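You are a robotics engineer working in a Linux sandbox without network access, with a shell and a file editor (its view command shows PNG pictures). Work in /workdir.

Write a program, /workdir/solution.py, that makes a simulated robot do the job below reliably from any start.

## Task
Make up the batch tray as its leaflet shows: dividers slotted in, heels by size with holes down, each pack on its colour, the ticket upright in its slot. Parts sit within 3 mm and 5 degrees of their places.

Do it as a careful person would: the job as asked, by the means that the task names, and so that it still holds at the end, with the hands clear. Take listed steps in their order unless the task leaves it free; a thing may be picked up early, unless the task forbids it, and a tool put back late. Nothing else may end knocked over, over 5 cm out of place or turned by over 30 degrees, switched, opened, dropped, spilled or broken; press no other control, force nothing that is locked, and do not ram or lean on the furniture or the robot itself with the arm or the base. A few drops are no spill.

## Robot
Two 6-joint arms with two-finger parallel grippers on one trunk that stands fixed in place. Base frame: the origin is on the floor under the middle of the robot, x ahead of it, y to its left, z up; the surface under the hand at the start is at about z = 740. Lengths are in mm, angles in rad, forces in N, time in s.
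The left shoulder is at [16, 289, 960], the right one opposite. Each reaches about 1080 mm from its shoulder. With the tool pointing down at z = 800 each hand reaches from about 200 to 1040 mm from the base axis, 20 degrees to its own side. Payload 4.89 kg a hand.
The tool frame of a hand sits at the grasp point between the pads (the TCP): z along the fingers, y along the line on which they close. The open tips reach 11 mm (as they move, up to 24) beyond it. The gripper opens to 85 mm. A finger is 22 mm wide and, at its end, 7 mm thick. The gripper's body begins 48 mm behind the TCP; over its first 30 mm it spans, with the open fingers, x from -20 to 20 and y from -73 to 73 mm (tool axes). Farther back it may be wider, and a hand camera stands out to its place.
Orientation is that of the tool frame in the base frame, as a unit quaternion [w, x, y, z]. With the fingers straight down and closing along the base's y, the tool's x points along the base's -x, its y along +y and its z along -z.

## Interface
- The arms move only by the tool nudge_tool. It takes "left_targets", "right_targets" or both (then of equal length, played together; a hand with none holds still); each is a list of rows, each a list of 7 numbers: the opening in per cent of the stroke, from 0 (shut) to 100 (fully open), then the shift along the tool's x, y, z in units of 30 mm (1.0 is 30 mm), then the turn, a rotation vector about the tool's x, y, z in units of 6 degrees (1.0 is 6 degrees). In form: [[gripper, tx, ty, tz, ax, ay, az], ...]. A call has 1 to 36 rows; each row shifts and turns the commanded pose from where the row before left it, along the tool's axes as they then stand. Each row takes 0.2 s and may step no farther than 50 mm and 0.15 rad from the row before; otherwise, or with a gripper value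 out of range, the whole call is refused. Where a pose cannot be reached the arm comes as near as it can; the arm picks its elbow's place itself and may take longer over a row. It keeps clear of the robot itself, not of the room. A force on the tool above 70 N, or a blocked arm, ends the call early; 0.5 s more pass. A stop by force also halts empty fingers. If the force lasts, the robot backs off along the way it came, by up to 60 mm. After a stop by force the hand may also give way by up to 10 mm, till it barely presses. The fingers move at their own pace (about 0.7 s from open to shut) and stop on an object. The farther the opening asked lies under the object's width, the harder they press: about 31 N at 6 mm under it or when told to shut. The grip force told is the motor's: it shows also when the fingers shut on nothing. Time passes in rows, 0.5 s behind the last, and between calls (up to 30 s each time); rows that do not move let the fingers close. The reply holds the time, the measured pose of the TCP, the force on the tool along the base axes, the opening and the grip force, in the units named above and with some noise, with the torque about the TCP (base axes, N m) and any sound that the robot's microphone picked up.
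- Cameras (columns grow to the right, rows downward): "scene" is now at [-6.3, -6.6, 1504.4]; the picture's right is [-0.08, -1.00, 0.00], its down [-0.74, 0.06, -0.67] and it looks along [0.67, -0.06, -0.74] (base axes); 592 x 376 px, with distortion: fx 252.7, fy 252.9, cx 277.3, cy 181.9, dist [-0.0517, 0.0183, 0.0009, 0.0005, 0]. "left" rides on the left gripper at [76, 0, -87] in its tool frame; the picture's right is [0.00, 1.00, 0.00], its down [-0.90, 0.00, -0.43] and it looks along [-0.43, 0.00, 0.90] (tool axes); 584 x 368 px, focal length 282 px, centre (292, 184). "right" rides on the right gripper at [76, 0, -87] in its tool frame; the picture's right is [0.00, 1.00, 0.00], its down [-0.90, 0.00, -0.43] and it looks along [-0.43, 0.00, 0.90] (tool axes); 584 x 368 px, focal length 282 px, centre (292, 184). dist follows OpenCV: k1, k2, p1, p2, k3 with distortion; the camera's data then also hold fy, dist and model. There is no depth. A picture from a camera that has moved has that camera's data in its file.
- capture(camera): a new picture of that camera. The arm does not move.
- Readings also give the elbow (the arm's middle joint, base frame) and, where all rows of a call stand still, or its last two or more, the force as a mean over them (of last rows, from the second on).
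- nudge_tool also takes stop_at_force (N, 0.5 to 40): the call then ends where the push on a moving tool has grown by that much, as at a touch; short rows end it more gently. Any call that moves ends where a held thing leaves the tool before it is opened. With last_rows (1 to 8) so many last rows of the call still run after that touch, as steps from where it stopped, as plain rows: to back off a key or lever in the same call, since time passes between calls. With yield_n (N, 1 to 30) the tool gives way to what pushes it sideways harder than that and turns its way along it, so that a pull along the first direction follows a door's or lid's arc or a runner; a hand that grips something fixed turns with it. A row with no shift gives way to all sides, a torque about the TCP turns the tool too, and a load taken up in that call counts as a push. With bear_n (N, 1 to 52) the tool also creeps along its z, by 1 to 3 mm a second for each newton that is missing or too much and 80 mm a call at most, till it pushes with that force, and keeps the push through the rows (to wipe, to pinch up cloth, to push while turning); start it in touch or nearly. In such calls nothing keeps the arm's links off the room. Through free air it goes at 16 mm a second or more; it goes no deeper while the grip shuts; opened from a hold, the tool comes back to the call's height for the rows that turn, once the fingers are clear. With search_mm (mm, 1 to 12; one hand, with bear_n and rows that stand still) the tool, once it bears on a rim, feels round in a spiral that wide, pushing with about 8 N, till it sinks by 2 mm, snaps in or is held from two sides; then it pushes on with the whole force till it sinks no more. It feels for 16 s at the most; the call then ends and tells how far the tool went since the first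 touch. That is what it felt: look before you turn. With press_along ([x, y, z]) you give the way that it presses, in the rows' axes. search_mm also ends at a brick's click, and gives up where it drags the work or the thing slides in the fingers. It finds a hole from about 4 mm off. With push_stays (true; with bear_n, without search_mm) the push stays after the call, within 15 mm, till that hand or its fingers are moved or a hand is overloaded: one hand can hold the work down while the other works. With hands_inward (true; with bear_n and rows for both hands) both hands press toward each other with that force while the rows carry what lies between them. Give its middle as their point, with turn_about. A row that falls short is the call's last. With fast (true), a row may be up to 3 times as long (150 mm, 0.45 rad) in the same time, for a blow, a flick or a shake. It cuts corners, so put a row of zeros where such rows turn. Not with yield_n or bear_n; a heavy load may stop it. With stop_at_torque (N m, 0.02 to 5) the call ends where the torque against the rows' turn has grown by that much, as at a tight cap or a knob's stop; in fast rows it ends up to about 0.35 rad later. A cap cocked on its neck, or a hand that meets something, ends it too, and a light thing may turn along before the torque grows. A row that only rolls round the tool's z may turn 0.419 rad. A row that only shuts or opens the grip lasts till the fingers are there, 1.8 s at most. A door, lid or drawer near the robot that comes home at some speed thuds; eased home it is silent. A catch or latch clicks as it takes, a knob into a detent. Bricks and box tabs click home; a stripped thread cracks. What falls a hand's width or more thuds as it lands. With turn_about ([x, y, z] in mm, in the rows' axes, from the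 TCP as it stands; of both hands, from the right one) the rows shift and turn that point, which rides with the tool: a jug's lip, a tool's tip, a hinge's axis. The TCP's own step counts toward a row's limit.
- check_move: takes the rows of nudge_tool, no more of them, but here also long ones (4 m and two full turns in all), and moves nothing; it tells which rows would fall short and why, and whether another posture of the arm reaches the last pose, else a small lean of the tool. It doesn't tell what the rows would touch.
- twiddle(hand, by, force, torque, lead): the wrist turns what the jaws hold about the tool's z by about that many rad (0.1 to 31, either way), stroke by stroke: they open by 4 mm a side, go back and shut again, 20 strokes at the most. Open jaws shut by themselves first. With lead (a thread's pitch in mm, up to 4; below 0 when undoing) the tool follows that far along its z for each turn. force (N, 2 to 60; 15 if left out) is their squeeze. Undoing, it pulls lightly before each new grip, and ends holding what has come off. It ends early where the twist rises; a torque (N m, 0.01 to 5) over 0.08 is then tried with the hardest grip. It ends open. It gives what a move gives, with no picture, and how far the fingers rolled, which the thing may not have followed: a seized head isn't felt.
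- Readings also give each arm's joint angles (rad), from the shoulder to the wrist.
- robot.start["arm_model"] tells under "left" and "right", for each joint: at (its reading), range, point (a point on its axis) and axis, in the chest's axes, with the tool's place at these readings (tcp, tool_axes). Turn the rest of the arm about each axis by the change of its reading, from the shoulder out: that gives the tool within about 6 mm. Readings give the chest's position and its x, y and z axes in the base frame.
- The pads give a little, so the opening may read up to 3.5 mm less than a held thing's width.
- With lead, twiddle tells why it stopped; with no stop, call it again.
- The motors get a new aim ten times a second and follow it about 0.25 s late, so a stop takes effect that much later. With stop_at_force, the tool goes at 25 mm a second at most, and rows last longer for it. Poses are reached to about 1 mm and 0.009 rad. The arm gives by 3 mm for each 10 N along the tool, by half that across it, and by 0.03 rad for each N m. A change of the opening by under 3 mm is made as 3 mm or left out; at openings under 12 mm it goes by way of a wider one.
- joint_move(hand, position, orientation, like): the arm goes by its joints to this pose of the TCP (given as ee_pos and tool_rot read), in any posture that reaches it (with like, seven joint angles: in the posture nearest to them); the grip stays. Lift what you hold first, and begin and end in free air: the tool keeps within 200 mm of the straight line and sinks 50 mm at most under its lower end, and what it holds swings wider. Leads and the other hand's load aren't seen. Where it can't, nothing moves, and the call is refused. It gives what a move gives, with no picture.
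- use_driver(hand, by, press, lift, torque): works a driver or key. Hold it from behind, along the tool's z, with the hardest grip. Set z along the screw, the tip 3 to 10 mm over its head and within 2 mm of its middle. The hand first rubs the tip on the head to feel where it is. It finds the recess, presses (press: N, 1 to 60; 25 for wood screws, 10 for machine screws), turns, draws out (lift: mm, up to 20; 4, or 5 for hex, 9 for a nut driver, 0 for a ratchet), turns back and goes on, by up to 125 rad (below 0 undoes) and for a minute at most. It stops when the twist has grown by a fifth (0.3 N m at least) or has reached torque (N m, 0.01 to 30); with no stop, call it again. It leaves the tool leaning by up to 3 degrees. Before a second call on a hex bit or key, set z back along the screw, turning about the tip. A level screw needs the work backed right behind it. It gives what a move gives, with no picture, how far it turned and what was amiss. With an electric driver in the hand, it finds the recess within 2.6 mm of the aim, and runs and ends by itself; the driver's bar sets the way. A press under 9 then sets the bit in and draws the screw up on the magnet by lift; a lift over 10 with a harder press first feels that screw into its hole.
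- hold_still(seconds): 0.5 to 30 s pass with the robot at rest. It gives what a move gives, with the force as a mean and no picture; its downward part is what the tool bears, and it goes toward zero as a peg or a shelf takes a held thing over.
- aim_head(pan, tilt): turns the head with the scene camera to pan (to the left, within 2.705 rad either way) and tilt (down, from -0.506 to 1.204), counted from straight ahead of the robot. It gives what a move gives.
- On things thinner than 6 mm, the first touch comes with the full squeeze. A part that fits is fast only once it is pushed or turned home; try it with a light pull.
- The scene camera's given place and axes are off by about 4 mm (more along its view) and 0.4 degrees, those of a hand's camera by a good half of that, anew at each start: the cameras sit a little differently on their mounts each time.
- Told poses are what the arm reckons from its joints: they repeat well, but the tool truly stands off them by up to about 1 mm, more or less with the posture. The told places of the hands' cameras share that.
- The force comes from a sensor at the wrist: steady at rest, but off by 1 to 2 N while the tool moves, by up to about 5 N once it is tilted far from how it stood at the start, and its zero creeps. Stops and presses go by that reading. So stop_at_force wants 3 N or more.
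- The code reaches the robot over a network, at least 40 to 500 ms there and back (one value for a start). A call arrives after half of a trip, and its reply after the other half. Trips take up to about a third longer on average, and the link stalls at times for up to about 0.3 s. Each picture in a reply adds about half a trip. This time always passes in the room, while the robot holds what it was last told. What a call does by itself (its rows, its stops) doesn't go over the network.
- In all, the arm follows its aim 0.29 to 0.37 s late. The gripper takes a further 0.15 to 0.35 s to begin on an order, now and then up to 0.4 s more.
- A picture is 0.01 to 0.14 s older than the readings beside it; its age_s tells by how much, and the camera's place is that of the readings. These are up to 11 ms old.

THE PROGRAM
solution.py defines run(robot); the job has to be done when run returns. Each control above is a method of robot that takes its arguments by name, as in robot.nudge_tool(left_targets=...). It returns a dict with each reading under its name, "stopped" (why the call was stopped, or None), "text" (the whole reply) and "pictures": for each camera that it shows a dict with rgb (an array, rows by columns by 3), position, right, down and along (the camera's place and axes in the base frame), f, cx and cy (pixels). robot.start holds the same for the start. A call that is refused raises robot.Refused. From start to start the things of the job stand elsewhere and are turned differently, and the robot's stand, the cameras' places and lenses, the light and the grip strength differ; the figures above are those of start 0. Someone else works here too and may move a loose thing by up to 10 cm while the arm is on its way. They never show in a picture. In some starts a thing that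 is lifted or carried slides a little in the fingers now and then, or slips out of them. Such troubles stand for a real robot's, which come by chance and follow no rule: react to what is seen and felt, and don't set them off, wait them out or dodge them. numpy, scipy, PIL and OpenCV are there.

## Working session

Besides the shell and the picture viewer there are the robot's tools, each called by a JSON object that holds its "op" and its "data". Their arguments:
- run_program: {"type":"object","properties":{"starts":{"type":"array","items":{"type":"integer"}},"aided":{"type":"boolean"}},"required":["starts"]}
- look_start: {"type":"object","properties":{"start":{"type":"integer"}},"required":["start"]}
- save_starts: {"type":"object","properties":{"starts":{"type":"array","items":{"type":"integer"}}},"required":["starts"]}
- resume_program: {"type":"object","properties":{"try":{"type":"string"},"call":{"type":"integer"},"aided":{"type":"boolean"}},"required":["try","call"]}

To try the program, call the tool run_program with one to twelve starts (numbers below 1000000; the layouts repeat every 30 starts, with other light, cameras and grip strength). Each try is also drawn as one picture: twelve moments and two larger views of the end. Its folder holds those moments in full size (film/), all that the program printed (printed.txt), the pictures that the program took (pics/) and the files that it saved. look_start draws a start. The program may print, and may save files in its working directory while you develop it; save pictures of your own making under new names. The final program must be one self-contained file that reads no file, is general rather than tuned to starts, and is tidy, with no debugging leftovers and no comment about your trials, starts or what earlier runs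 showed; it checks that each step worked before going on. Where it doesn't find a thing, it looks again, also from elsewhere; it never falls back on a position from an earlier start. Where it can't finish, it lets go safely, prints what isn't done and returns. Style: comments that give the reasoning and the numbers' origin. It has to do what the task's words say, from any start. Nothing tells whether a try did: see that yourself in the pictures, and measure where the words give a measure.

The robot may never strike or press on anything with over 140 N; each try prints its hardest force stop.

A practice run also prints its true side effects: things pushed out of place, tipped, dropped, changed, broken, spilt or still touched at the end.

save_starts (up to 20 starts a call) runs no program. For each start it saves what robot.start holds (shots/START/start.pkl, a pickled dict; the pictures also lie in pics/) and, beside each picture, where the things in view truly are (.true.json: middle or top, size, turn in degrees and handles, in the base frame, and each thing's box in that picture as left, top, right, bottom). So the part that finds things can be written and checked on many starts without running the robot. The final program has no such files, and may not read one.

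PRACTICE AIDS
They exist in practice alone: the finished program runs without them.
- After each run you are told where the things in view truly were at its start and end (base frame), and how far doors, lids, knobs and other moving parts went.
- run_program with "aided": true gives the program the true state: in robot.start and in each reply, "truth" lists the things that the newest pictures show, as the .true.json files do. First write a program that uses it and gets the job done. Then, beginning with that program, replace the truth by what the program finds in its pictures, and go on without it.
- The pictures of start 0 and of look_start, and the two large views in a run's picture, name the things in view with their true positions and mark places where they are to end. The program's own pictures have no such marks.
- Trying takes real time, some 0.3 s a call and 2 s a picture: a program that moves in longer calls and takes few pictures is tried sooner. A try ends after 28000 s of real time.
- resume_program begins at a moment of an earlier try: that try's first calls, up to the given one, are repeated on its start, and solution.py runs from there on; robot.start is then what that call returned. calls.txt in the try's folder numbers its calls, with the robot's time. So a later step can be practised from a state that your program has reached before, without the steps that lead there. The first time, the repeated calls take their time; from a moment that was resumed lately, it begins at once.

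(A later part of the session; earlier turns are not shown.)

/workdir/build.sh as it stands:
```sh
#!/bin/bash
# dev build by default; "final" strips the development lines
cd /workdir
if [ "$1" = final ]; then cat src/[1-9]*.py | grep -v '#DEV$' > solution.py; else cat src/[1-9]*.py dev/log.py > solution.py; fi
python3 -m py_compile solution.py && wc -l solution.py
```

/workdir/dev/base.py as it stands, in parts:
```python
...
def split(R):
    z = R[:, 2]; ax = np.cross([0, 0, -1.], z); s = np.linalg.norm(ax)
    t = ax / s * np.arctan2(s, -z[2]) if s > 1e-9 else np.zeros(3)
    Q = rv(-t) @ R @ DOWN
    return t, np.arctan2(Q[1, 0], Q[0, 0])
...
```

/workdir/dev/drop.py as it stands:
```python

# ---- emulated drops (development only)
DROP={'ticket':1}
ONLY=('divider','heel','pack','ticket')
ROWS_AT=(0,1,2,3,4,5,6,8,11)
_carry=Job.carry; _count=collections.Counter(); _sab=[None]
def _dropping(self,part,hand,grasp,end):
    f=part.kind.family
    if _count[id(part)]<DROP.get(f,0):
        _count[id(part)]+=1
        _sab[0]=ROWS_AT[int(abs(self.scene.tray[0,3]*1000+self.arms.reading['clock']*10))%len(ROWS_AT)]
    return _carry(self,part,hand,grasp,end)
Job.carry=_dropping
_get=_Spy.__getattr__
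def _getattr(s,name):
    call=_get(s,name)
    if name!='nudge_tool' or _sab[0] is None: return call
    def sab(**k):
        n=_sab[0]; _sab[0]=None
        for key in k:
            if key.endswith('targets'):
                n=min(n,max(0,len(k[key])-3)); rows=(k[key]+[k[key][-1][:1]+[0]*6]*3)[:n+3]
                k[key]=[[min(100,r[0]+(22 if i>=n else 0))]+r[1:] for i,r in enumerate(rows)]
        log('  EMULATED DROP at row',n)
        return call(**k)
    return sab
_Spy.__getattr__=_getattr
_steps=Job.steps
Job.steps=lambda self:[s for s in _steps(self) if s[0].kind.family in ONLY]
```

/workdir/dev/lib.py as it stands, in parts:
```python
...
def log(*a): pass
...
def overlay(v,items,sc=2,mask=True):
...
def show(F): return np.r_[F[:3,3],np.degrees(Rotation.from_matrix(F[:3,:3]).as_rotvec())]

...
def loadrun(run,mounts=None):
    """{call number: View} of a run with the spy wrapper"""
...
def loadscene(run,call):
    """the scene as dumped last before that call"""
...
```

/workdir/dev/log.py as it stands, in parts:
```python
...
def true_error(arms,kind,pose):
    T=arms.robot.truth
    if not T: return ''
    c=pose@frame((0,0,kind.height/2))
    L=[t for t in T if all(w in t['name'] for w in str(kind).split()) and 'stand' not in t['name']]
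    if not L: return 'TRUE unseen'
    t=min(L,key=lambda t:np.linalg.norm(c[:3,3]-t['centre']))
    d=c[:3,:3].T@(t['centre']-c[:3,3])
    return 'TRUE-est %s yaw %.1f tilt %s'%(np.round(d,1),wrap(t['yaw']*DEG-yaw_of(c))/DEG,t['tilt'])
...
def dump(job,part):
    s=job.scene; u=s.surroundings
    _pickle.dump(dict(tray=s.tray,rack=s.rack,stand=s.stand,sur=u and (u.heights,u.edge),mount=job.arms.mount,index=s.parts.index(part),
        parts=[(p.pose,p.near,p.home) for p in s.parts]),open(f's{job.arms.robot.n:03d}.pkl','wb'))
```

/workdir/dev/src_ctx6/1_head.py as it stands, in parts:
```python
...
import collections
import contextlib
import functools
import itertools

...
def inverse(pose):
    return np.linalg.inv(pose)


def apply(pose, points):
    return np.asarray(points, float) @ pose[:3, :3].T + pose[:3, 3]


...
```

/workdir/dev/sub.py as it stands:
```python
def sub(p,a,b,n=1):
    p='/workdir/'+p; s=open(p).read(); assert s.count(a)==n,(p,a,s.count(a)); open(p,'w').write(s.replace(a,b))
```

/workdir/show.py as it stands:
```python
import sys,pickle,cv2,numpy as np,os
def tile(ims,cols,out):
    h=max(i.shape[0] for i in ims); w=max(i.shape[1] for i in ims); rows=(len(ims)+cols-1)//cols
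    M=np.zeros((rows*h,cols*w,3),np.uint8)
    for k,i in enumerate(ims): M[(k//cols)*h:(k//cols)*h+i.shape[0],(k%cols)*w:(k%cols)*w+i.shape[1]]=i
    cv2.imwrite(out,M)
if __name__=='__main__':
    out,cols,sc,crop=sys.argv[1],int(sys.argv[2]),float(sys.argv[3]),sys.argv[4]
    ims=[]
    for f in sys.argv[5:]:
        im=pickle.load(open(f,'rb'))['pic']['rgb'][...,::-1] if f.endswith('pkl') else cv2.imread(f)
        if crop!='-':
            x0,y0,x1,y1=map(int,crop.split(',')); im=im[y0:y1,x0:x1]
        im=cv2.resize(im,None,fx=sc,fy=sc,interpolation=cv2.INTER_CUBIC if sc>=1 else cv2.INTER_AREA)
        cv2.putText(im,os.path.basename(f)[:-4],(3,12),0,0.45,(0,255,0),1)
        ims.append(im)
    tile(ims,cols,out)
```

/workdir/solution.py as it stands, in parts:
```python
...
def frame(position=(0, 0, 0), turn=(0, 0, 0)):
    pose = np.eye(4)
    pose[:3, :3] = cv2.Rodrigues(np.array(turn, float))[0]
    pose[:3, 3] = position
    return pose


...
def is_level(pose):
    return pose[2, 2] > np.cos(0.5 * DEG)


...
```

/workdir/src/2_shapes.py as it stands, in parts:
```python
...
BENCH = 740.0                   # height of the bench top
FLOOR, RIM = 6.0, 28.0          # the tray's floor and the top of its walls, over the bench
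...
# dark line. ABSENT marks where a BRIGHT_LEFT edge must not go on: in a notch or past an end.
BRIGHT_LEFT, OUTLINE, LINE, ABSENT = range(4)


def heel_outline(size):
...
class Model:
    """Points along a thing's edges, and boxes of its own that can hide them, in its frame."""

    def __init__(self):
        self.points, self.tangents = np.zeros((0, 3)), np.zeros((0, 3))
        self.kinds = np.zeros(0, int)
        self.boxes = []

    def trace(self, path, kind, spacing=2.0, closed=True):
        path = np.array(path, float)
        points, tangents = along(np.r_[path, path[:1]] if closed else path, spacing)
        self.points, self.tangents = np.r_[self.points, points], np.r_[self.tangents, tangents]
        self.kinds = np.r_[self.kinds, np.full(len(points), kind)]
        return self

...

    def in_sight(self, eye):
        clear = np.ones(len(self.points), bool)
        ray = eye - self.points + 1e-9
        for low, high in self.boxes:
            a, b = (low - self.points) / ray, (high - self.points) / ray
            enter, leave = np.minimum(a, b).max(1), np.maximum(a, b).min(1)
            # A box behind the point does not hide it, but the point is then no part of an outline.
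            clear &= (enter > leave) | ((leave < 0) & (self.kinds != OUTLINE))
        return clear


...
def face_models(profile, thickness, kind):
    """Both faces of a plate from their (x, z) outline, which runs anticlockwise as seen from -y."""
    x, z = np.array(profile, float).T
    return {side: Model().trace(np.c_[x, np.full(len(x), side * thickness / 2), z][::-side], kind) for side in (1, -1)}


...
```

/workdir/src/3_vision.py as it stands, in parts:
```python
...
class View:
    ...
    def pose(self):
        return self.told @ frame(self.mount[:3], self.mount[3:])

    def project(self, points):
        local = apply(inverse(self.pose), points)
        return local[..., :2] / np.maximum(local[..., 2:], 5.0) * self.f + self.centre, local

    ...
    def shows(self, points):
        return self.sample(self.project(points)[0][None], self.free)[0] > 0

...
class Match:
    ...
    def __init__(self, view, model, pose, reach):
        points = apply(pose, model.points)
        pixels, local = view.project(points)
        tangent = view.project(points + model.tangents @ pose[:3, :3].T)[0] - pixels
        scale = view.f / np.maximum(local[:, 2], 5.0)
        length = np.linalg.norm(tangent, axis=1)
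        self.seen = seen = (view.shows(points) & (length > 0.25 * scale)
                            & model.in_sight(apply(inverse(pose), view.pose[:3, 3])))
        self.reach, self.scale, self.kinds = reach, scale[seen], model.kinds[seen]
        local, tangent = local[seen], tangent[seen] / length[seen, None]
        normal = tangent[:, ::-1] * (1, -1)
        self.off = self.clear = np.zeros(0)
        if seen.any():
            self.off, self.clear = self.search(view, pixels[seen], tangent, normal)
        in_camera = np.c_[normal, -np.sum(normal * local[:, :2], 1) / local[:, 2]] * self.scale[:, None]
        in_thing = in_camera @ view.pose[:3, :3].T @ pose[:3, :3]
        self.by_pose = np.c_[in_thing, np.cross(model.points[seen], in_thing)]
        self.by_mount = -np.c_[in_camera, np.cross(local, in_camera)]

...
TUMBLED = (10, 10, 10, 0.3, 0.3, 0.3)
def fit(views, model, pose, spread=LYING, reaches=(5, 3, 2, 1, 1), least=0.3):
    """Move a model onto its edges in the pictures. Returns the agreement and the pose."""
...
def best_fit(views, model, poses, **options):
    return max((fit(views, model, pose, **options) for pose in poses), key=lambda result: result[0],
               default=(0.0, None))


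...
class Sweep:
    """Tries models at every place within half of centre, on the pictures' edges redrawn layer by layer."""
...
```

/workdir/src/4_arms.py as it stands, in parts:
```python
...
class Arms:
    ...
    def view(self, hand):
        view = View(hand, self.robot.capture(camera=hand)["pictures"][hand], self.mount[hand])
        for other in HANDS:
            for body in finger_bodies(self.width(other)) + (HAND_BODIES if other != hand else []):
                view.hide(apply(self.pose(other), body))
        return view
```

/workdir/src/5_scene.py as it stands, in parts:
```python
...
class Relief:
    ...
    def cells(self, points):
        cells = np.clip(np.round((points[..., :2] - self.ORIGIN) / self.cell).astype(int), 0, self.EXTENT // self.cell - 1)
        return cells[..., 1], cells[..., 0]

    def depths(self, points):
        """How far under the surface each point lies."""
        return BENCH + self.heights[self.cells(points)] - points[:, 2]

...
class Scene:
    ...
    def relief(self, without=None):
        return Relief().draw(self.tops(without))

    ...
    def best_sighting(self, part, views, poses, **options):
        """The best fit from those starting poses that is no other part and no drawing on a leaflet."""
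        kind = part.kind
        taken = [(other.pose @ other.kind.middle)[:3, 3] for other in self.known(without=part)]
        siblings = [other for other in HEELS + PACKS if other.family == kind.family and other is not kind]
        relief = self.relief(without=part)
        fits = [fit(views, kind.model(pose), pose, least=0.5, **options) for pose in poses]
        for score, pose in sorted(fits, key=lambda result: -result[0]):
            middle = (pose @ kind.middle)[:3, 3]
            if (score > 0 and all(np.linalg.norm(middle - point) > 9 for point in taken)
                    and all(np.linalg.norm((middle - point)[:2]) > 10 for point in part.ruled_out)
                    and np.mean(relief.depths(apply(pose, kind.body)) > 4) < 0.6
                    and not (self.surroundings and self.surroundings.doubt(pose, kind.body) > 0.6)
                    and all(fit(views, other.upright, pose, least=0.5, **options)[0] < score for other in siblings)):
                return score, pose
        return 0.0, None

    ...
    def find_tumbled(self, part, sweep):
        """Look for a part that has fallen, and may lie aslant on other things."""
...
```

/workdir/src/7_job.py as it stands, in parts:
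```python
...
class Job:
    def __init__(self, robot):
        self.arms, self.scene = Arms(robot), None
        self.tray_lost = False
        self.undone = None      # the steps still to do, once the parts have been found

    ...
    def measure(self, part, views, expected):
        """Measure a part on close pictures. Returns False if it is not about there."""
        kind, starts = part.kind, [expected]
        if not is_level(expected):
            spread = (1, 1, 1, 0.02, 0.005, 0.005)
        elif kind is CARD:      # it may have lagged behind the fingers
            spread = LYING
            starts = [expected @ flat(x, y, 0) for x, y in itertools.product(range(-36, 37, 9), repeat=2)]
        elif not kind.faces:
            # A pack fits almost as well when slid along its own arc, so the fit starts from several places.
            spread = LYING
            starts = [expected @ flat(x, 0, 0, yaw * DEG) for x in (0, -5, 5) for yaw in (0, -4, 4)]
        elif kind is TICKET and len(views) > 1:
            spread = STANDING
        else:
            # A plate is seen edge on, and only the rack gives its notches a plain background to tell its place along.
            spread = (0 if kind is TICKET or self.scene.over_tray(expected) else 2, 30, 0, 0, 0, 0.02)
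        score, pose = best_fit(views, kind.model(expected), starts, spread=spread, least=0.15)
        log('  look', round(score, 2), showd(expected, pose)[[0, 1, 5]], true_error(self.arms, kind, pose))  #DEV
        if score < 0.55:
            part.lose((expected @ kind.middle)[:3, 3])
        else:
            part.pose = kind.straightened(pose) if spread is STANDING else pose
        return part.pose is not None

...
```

```bash
cd /workdir; for s in 030_start128 031_start136 032_start137; do echo == $s; grep -v "picture\|stopped in row\|carry lifts\|  upright" runs/$s/log.txt | sed 's/the force on the tool changed.*//; s/TRUE unseen//' | cut -c1-125 | head -36; done
```

```text
== 030_start128
EMULATED resume ticket
ticket t=566.4 at [919.02  58.57 761.35  62.56 -77.94 -37.17] off [-71.37  51.21   9.35  97.74 -14.02  26.78]
  leg shove left 31.6 [892.74  51.73 756.89 -11.21 -27.1  -76.5 ] -> [892.74 103.73 756.89 -11.21 -27.1  -76.5 ]
  look 0.87 [ 0.26 -1.24  0.15] 
  shove [  0.49 -13.18  -0.04   0.37   0.22   0.19] [0.0, 0.4, 0.8]
  tumbled 0.83 [917.08  77.58 748.87  74.22 -69.47 -63.41]
  found TRUE-est [-0.6 -0.7  0.8] yaw -0.4 tilt 98
ticket t=616.2 at [917.08  77.58 748.87  74.22 -69.47 -63.41] off [-90.3   50.96  -3.13  94.47  -0.01   1.06]
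  rescue at [562.64 419.99 740.    -0.    -0.   -90.03] right 6.9575103290798275 [  18.     -0.     71.32 -180.      0.      
  leg left 5.0 [889.83  75.42 745.73   3.08  -3.9  -85.49] -> [897.47 118.76 745.73   3.08  -3.9  -85.49]
  look 0.95 [-0.11  0.63 -0.24] 
  slide: left 0.7 [ 0.14 -0.75 -1.03  0.37  0.13 -0.18] [-0.4, -1.3, 3.0]
  tumbled 0.87 [923.42 110.77 751.81  78.51 -72.75 -56.65]
  found TRUE-est [ 0.2 -0.8 -0.2] yaw 0.0 tilt 98
ticket t=655.0 at [923.42 110.77 751.81  78.51 -72.75 -56.65] off [-122.99   59.48   -0.19  100.69    0.5     5.04]
  leg shove left 4.9 [896.81 107.19 745.75   6.46 -10.27 -82.48] -> [905.84 158.4  745.75   6.46 -10.27 -82.48]
  look 1.0 [ 0.68 -0.49 -0.18] 
  shove [ -0.43 -31.03   0.24   0.1    1.14  -0.02] [0.1, 0.0, 0.2]
  tumbled 0.87 [928.81 120.9  751.74  78.88 -75.05 -61.88]
  found TRUE-est [-0.4 -0.5 -0.1] yaw 0.2 tilt 99
ticket t=699.8 at [928.81 120.9  751.74  78.88 -75.05 -61.88] off [-132.55   65.52   -0.26  101.06   -0.86   -0.81]
  rescue at [562.64 419.99 740.    -0.    -0.   -90.03] right 6.957973036129338 [  18.     -0.     71.32 -180.      0.      0
  leg left 5.6 [902.04 119.6  745.48   8.89  -8.36 -86.92] -> [909.68 162.93 745.48   8.89  -8.36 -86.92]
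  look 1.0 [-1.15 -0.21  0.01] 
  slide: left 0.5 [ 0.25 -1.48 -0.24  0.14 -0.51  0.37] [0.7, -2.1, 4.6]
  tumbled 0.93 [939.48 142.5  742.8   71.45 -71.54 -67.64]
  found TRUE-est [-0.5 -0.3  0. ] yaw -0.1 tilt 90
ticket t=735.8 at [939.48 142.5  742.8   71.45 -71.54 -67.64] off [-153.39   77.61   -9.2    93.01   -3.16   -2.76]
  rescue at [562.64 419.99 740.    -0.    -0.   -90.03] right 6.957973036129338 [  18.     -0.     71.32 -180.      0.      0
  leg left 3.0 [912.08 142.46 740.     0.     0.   -89.93] -> [912.08 370.46 740.     0.     0.   -89.93]
  look 1.0 [-0.04 -0.27  0.07] 
  slide: left 3.0 [-2.4   1.73  0.51 -0.09 -0.21 -0.07] [1.1, -0.3, 9.8]
  look 1.0 [ 8.28 -0.32  0.34] 
  leg left 3.3 [911.76 362.18 740.     0.     0.   -89.58] -> [865.76 441.86 740.     0.     0.   -89.58]
  look 1.0 [ 0.15  0.39 -0.19] 
  slide: left 3.2 [-0.47 -1.99  0.51  0.4   0.08  0.19] [2.2, -2.6, 8.8]
== 031_start136
EMULATED resume long divider
  tumbled 0.82 [745.84 244.6  746.82 -70.12  -3.06   4.27]
  found TRUE-est [ 0.1 -2.3  0.9] yaw 0.1 tilt 59
long divider t=189.1 at [745.84 244.6  746.82 -70.12  -3.06   4.27] off [-252.4   101.94    0.82  -53.32  -56.25   80.02]
  plan Relay right price 23.7 grasp 15.5 to [  -5.76 -111.32  182.22   83.12]
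  look 0.66 [-0.85 -3.99  0.29] TRUE-est [0.9 2.1 0. ] yaw -0.0 tilt 59
  failed 0.6963384919230273 14.8 [0.1, 0.5, 1.4]
TROUBLE the fingers did not get hold of the long divider
  tumbled 0.82 [746.5  243.86 746.73 -70.13  -3.38   4.77]
  found TRUE-est [-0.5 -2.4  0.8] yaw -0.5 tilt 59
long divider t=255.6 at [746.5  243.86 746.73 -70.13  -3.38   4.77] off [-251.63  102.58    0.73  -53.15  -56.58   80.49]
  plan Relay left price 25.1 grasp 15.5 to [ -21.3  -110.79  182.22  -86.73]
  look 0.81 [ 0.02 -1.83  0.24] TRUE-est [-0.5 -0.4  0. ] yaw -0.6 tilt 59
  failed 0.5410724259253341 12.0 [-1.6, 3.4, 6.0]
TROUBLE the fingers did not get hold of the long divider
  tumbled 0.81 [747.77 242.92 746.55 -70.04  -3.75   5.16]
  found TRUE-est [-0.7 -2.6  0.8] yaw 0.0 tilt 59
long divider t=317.7 at [747.77 242.92 746.55 -70.04  -3.75   5.16] off [-250.65  103.82    0.55  -52.84  -56.86   80.9 ]
  plan Relay left price 26.3 grasp 16.6 to [ -21.3  -110.79  182.22  -86.73]
  look 0.88 [-0.93 -2.28 -0.18] TRUE-est [ 0.2 -0.2  0.3] yaw 0.0 tilt 59
  failed 0.5937098005338263 14.8 [0.7, 0.7, 1.6]
TROUBLE the fingers did not get hold of the long divider
  tumbled 0.81 [746.83 241.96 746.49 -70.03  -3.22   4.57]
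  found TRUE-est [-0.9 -2.7  0.8] yaw -0.2 tilt 59
long divider t=373.5 at [746.83 241.96 746.49 -70.03  -3.22   4.57] off [-249.73  102.85    0.49  -53.17  -56.36   80.34]
  plan Relay left price 26.4 grasp 16.6 to [ -21.3  -110.79  182.22  -86.73]
  look 0.67 [ 0.22 -3.04  0.21] TRUE-est [-1.1  0.8  0.1] yaw -0.4 tilt 59
  failed 0.8514618904200961 15.5 [0.2, 0.9, 1.3]
TROUBLE the fingers did not get hold of the long divider
  tumbled 0.91 [745.73 252.75 750.02 -67.79   1.81   0.09]
  found TRUE-est [-1.1 -2.6  1.1] yaw -0.1 tilt 56
long divider t=434.9 at [745.73 252.75 750.02 -67.79   1.81   0.09] off [-260.54  102.11    4.02  -54.71  -50.14   76.82]
  plan Relay right price 19.0 grasp 10.0 to [  -5.76 -111.32  182.22   83.12]
  look 0.98 [-1.7  -4.45  0.33] TRUE-est [0.6 2.2 0.2] yaw -0.2 tilt 56
  failed 0.5490975344726086 14.8 [0.4, 0.2, 1.3]
TROUBLE the fingers did not get hold of the long divider
== 032_start137
EMULATED resume long divider
  tumbled 0.84 [681.27 257.85 748.48 -59.04   0.86  -1.57]
  found TRUE-est [0.4 1.4 0. ] yaw -0.3 tilt 59
long divider t=108.9 at [681.27 257.85 748.48 -59.04   0.86  -1.57] off [ 12.81 148.81   2.48 -59.03   1.54  -2.77]
  plan Relay right price 22.6 grasp 14.9 to [-94.57 -75.4  182.22  -1.26]
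  look 0.68 [0.3  0.24 0.07] TRUE-est [0.1 1.1 1. ] yaw -0.3 tilt 59
TROUBLE there is no room for the fingers at the long divider
long divider t=139.3 at [681.56 257.12 747.78 -59.25   0.93  -1.53] off [ 13.08 148.08   1.78 -59.24   1.61  -2.73]
  plan Relay right price 23.1 grasp 15.5 to [-94.57 -75.4  182.22  -1.26]
  look 0.66 [-0.24  0.02  0.15] TRUE-est [0.4 1.1 0.7] yaw -0.4 tilt 59
  grip 21.8 of 22.0 opening 39 [-1.0, 0.3, 0.3]
  relay False [ 0.06  0.52  0.33  0.1  -0.22  0.19]
  held TRUE-est [2.8 0.  1.1] yaw -0.1 tilt 0
  tray 0.99 [-0.16  0.6   0.06]
  end in 0.5 [0.4, -0.1, 0.6]
  at wall False 2.2 [0.6, 0.0, 0.3]
  level False [-2.1, 0.3, 5.0] [0.03, -0.28, -0.01]
  seated 7.5 [-0.2, 0.0, 0.4]
  seated 1.0 [-0.5, 0.0, 0.0]
  found TRUE-est [0.6 1.3 0. ] yaw -0.1 tilt 0
long divider t=219.2 at [690.32 338.72 746.     0.     0.    -1.9 ] off [ 24.15 228.83   0.     0.     0.    -3.28]
  plan Plan left price 3.9 grasp 0.0 to [ 0. 39.  6.  0.]
  look 0.78 [0.05 0.68 0.04] TRUE-est [0.6 0.6 0. ] yaw -0.1 tilt 0
  grip 3.9 of 4.0 opening 22 [-0.4, 0.2, 0.2]
  held TRUE-est [1.1 0.4 0.7] yaw -0.3 tilt 0
  tray 0.99 [0.03 0.15 0.01]
  end in 0.8 [0.3, -0.2, 0.6]
  at wall True 1.2 [0.5, -0.2, 0.5]
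  level False [-0.6, 0.2, 0.0] [-0.03, -0.03, -0.01]
  seated -0.9 [-0.8, 0.0, 2.7]
  look 0.8 [-0.   -0.21  0.17] TRUE-est [0.3 0.7 0. ] yaw 0.4 tilt 0
  tray 0.98 [-0.47 -0.2   0.02]
  DONE long divider [-0.   -0.01  0.15]
END 262.4
```

```bash
cd /workdir && cp -r src dev/src_ctx8a && cat > t28.py <<'EOF'
exec(open('dev/lib.py').read())
import re
def terr(T,kind,pose):
    c=pose@kind.middle; L=[t for t in T if all(w in t['name'] for w in str(kind).split()) and 'stand' not in t['name']]
    if not L: return None
    t=min(L,key=lambda t:np.linalg.norm(c[:3,3]-t['centre']))
    return np.linalg.norm(t['centre']-c[:3,3]), np.degrees(np.arccos(c[2,2]))-t['tilt'], t['tilt']
cases=[]
for r in sys.argv[1:]:
  for run in sorted(glob.glob('runs/'+r)):
    L=open(run+'/log.txt').read().split('\n'); seen=set()
    for i,l in enumerate(L):
        if l.startswith('  tumbled') and i+1<len(L) and 'found' in L[i+1]:
            ks=[int(m.group(1)) for x in L[max(0,i-4):i] if (m:=re.match(r'  #(\d+) picture',x))]
            key=tuple(np.round(np.array(re.findall(r'-?\d+\.\d*',l)[1:3],float)/4))
            if len(ks)==3 and key not in seen: cases.append((run,ks)); seen.add(key)
cache={}; out=[]
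for run,ks in cases:
    try: sc,part,m=loadscene(run,ks[0])
    except Exception as e: continue
    if part.pose is not None or part.near is None: continue
    if run not in cache: cache={run:loadrun(run,m)}
    views=[cache[run][k] for k in ks]; T=[t for v in views for t in v.truth or []]
    sw=Sweep(views,part.near[:2],130,part.kind.half_length+45); t=time.time()
    s,p=sc.find_tumbled(part,sw); e=terr(T,part.kind,p) if s else None
    print(run[5:],ks[0],part.kind,'%.2f'%s,e and 'd %.1f dt %.0f (%d)'%e,'%.0fs'%(time.time()-t),flush=True)
EOF
timeout 550 python3 t28.py '023*' '026*' '031*' > /tmp/old.txt 2>&1 &
cp -r /workdir/src /tmp/src_old; sleep 5
cat > /tmp/e.py <<'EOF'
exec(open('dev/sub.py').read())
sub('src/1_head.py','import contextlib\n','import contextlib\nimport copy\n')
sub('src/2_shapes.py','''        self.boxes = []

''','''        self.boxes, self.relief = [], None

''')
sub('src/2_shapes.py','''    def in_sight(self, eye):
        clear = np.ones(len(self.points), bool)
        ray = eye - self.points + 1e-9
''','''    def among(self, relief):
        """The same model, but hidden where the things in that relief stand in front of it."""
        model = copy.copy(self)
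        model.relief = relief
        return model

    def in_sight(self, pose, eye):
        clear = np.ones(len(self.points), bool)
        if self.relief:
            points = apply(pose, self.points)
            rays = points + (eye - points) / (eye - points)[:, 2:] * np.arange(1.0, RIM, 2)[:, None, None]
            clear = self.relief.depths(rays).max(0) < 2
        ray = apply(inverse(pose), eye) - self.points + 1e-9
''')
sub('src/3_vision.py','''model.in_sight(apply(inverse(pose), view.pose[:3, 3])))''','''model.in_sight(pose, view.pose[:3, 3]))''')
sub('src/5_scene.py','''        return BENCH + self.heights[self.cells(points)] - points[:, 2]''','''        return BENCH + self.heights[self.cells(points)] - points[..., 2]''')
sub('src/5_scene.py','''        fits = [fit(views, kind.model(pose), pose, least=0.5, **options) for pose in poses]''','''        screen = relief if options.get("spread") is TUMBLED else None
        fits = [fit(views, kind.model(pose).among(screen), pose, least=0.5, **options) for pose in poses]''')
EOF
python3 /tmp/e.py; timeout 540 python3 t28.py '023*' '026*' '031*' > /tmp/new.txt 2>&1; wait; paste <(cut -c1-62 /tmp/old.txt) <(sed -E 's/^[^ ]+ [0-9]+ [a-z ]+//' /tmp/new.txt)
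```

```text
023_start135 32 long divider 0.98 d 1.7 dt -4 (90) 17s	0.98 d 1.7 dt -4 (90) 18s
023_start135 52 long divider 0.98 d 1.7 dt -3 (90) 16s	0.98 d 1.7 dt -3 (90) 16s
023_start135 92 long divider 0.98 d 1.8 dt -3 (90) 14s	0.98 d 1.8 dt -3 (90) 15s
023_start135 112 long divider 0.98 d 1.4 dt -5 (100) 14s	0.98 d 1.4 dt -5 (100) 15s
023_start135 153 long divider 0.82 d 1.4 dt 8 (0) 12s	0.82 d 1.4 dt 8 (0) 13s
023_start135 184 short divider 0.96 d 1.5 dt 4 (0) 13s	0.96 d 1.5 dt 4 (0) 12s
023_start135 217 short divider 0.94 d 1.2 dt 5 (0) 12s	0.94 d 1.2 dt 5 (0) 13s
023_start136 62 long divider 0.95 d 2.4 dt 11 (59) 16s	0.94 d 2.1 dt 11 (59) 16s
023_start136 68 long divider 0.82 d 2.3 dt 11 (59) 15s	0.93 d 2.3 dt 11 (59) 16s
023_start137 32 long divider 0.87 d 1.1 dt 1 (59) 16s	0.98 d 1.2 dt 1 (59) 16s
023_start138 62 long divider 0.98 d 0.7 dt -0 (90) 17s	0.99 d 0.7 dt -0 (90) 19s
023_start138 102 short divider 0.97 d 0.6 dt 3 (90) 17s	0.97 d 0.6 dt 3 (90) 16s
023_start138 143 short divider 0.90 d 0.9 dt 7 (0) 14s	0.90 d 0.9 dt 7 (0) 16s
023_start139 32 long divider 0.93 d 0.8 dt -4 (90) 19s	0.93 d 0.8 dt -4 (90) 19s
023_start139 73 long divider 0.74 d 3.2 dt 16 (0) 16s	0.74 d 3.2 dt 16 (0) 17s
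023_start139 103 short divider 0.98 d 0.6 dt 5 (90) 17s	0.98 d 0.6 dt 5 (90) 18s
026_start124 263 ticket 0.96 d 1.2 dt 1 (56) 1s	0.95 d 1.2 dt 2 (56) 1s
026_start124 280 ticket 0.93 d 0.8 dt 2 (54) 1s	0.93 d 0.8 dt 2 (54) 2s
026_start124 297 ticket 0.97 d 1.0 dt 2 (56) 1s	0.96 d 0.9 dt 2 (56) 2s
026_start124 314 ticket 0.93 d 1.2 dt 2 (55) 1s	0.93 d 1.2 dt 2 (55) 1s
026_start124 433 ticket 0.96 d 0.9 dt 2 (53) 1s	0.96 d 0.9 dt 2 (53) 1s
026_start125 270 ticket 0.93 d 1.1 dt -0 (90) 1s	0.96 d 1.1 dt -0 (90) 2s
026_start125 309 ticket 0.97 d 1.4 dt 2 (90) 1s	0.97 d 1.4 dt 2 (90) 1s
026_start128 267 ticket 0.91 d 2.1 dt 1 (96) 1s	0.99 d 2.1 dt 2 (96) 1s
026_start128 284 ticket 0.90 d 0.6 dt 2 (89) 1s	0.94 d 0.6 dt 2 (89) 1s
026_start128 301 ticket 0.87 d 1.2 dt 1 (90) 1s	0.94 d 1.1 dt 1 (90) 1s
026_start128 437 ticket 0.87 d 1.3 dt 0 (99) 2s	0.89 d 1.1 dt 1 (99) 2s
026_start128 454 ticket 0.91 d 1.8 dt 2 (90) 1s	0.91 d 1.8 dt 2 (90) 2s
026_start131 268 ticket 0.98 d 0.8 dt 1 (60) 1s	0.99 d 0.9 dt 1 (60) 1s
026_start131 319 ticket 0.98 d 1.0 dt 2 (56) 1s	0.98 d 1.0 dt 2 (56) 1s
026_start131 421 ticket 0.99 d 1.1 dt 2 (57) 1s	0.97 d 1.1 dt 2 (57) 2s
031_start136 2 long divider 0.82 d 2.5 dt 11 (59) 19s	0.93 d 2.4 dt 11 (59) 18s
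031_start136 18 long divider 0.82 d 2.6 dt 11 (59) 19s	0.93 d 2.5 dt 11 (59) 19s
031_start136 46 long divider 0.81 d 2.9 dt 11 (59) 19s	0.90 d 2.9 dt 12 (59) 18s
031_start136 60 long divider 0.91 d 3.0 dt 12 (56) 19s	0.93 d 3.0 dt 12 (56) 19s
031_start136 76 long divider 0.97 d 1.7 dt 2 (90) 19s	0.96 d 1.7 dt 2 (90) 20s
```

```bash
cd /workdir && cat > t29.py <<'EOF'
exec(open('dev/lib.py').read())
run='runs/023_start136'; sc,part,m=loadscene(run,62); V=loadrun(run,m); views=[V[k] for k in (62,64,66)]
sw=Sweep(views,part.near[:2],130,part.kind.half_length+45); s,p=sc.find_tumbled(part,sw); k=part.kind
print(s,show(p)); pickle.dump(p,open('/tmp/p.pkl','wb')); ims=[]
for v in views:
    im=overlay(v,[(k.model(p).among(sc.relief(without=part)),p)],sc=5,mask=False)
    c=v.project(apply(p,[(120,0,11)]))[0][0]*5
    ims.append(cv2.getRectSubPix(im,(440,380),tuple(c.tolist()))); print(apply(inverse(p),v.pose[:3,3]).round())
cv2.imwrite('/tmp/a.png',np.hstack(ims))
EOF
python3 t29.py
```

```text
0.9383974262617851 [746.21 244.84 747.13 -69.68  -3.06   4.26]
[ -47. -297.  228.]
[-163. -340.  112.]
[ -74. -389.  -24.]
```

View /tmp/a.png

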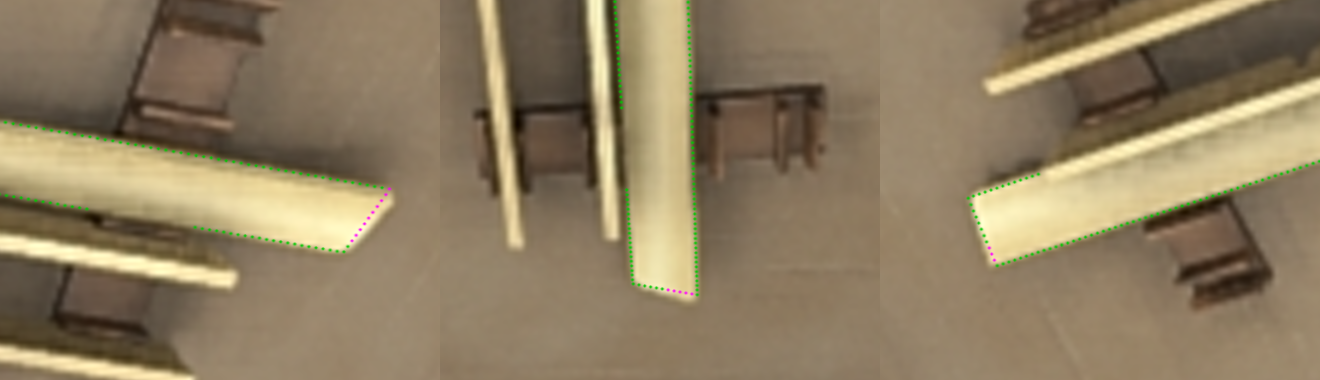

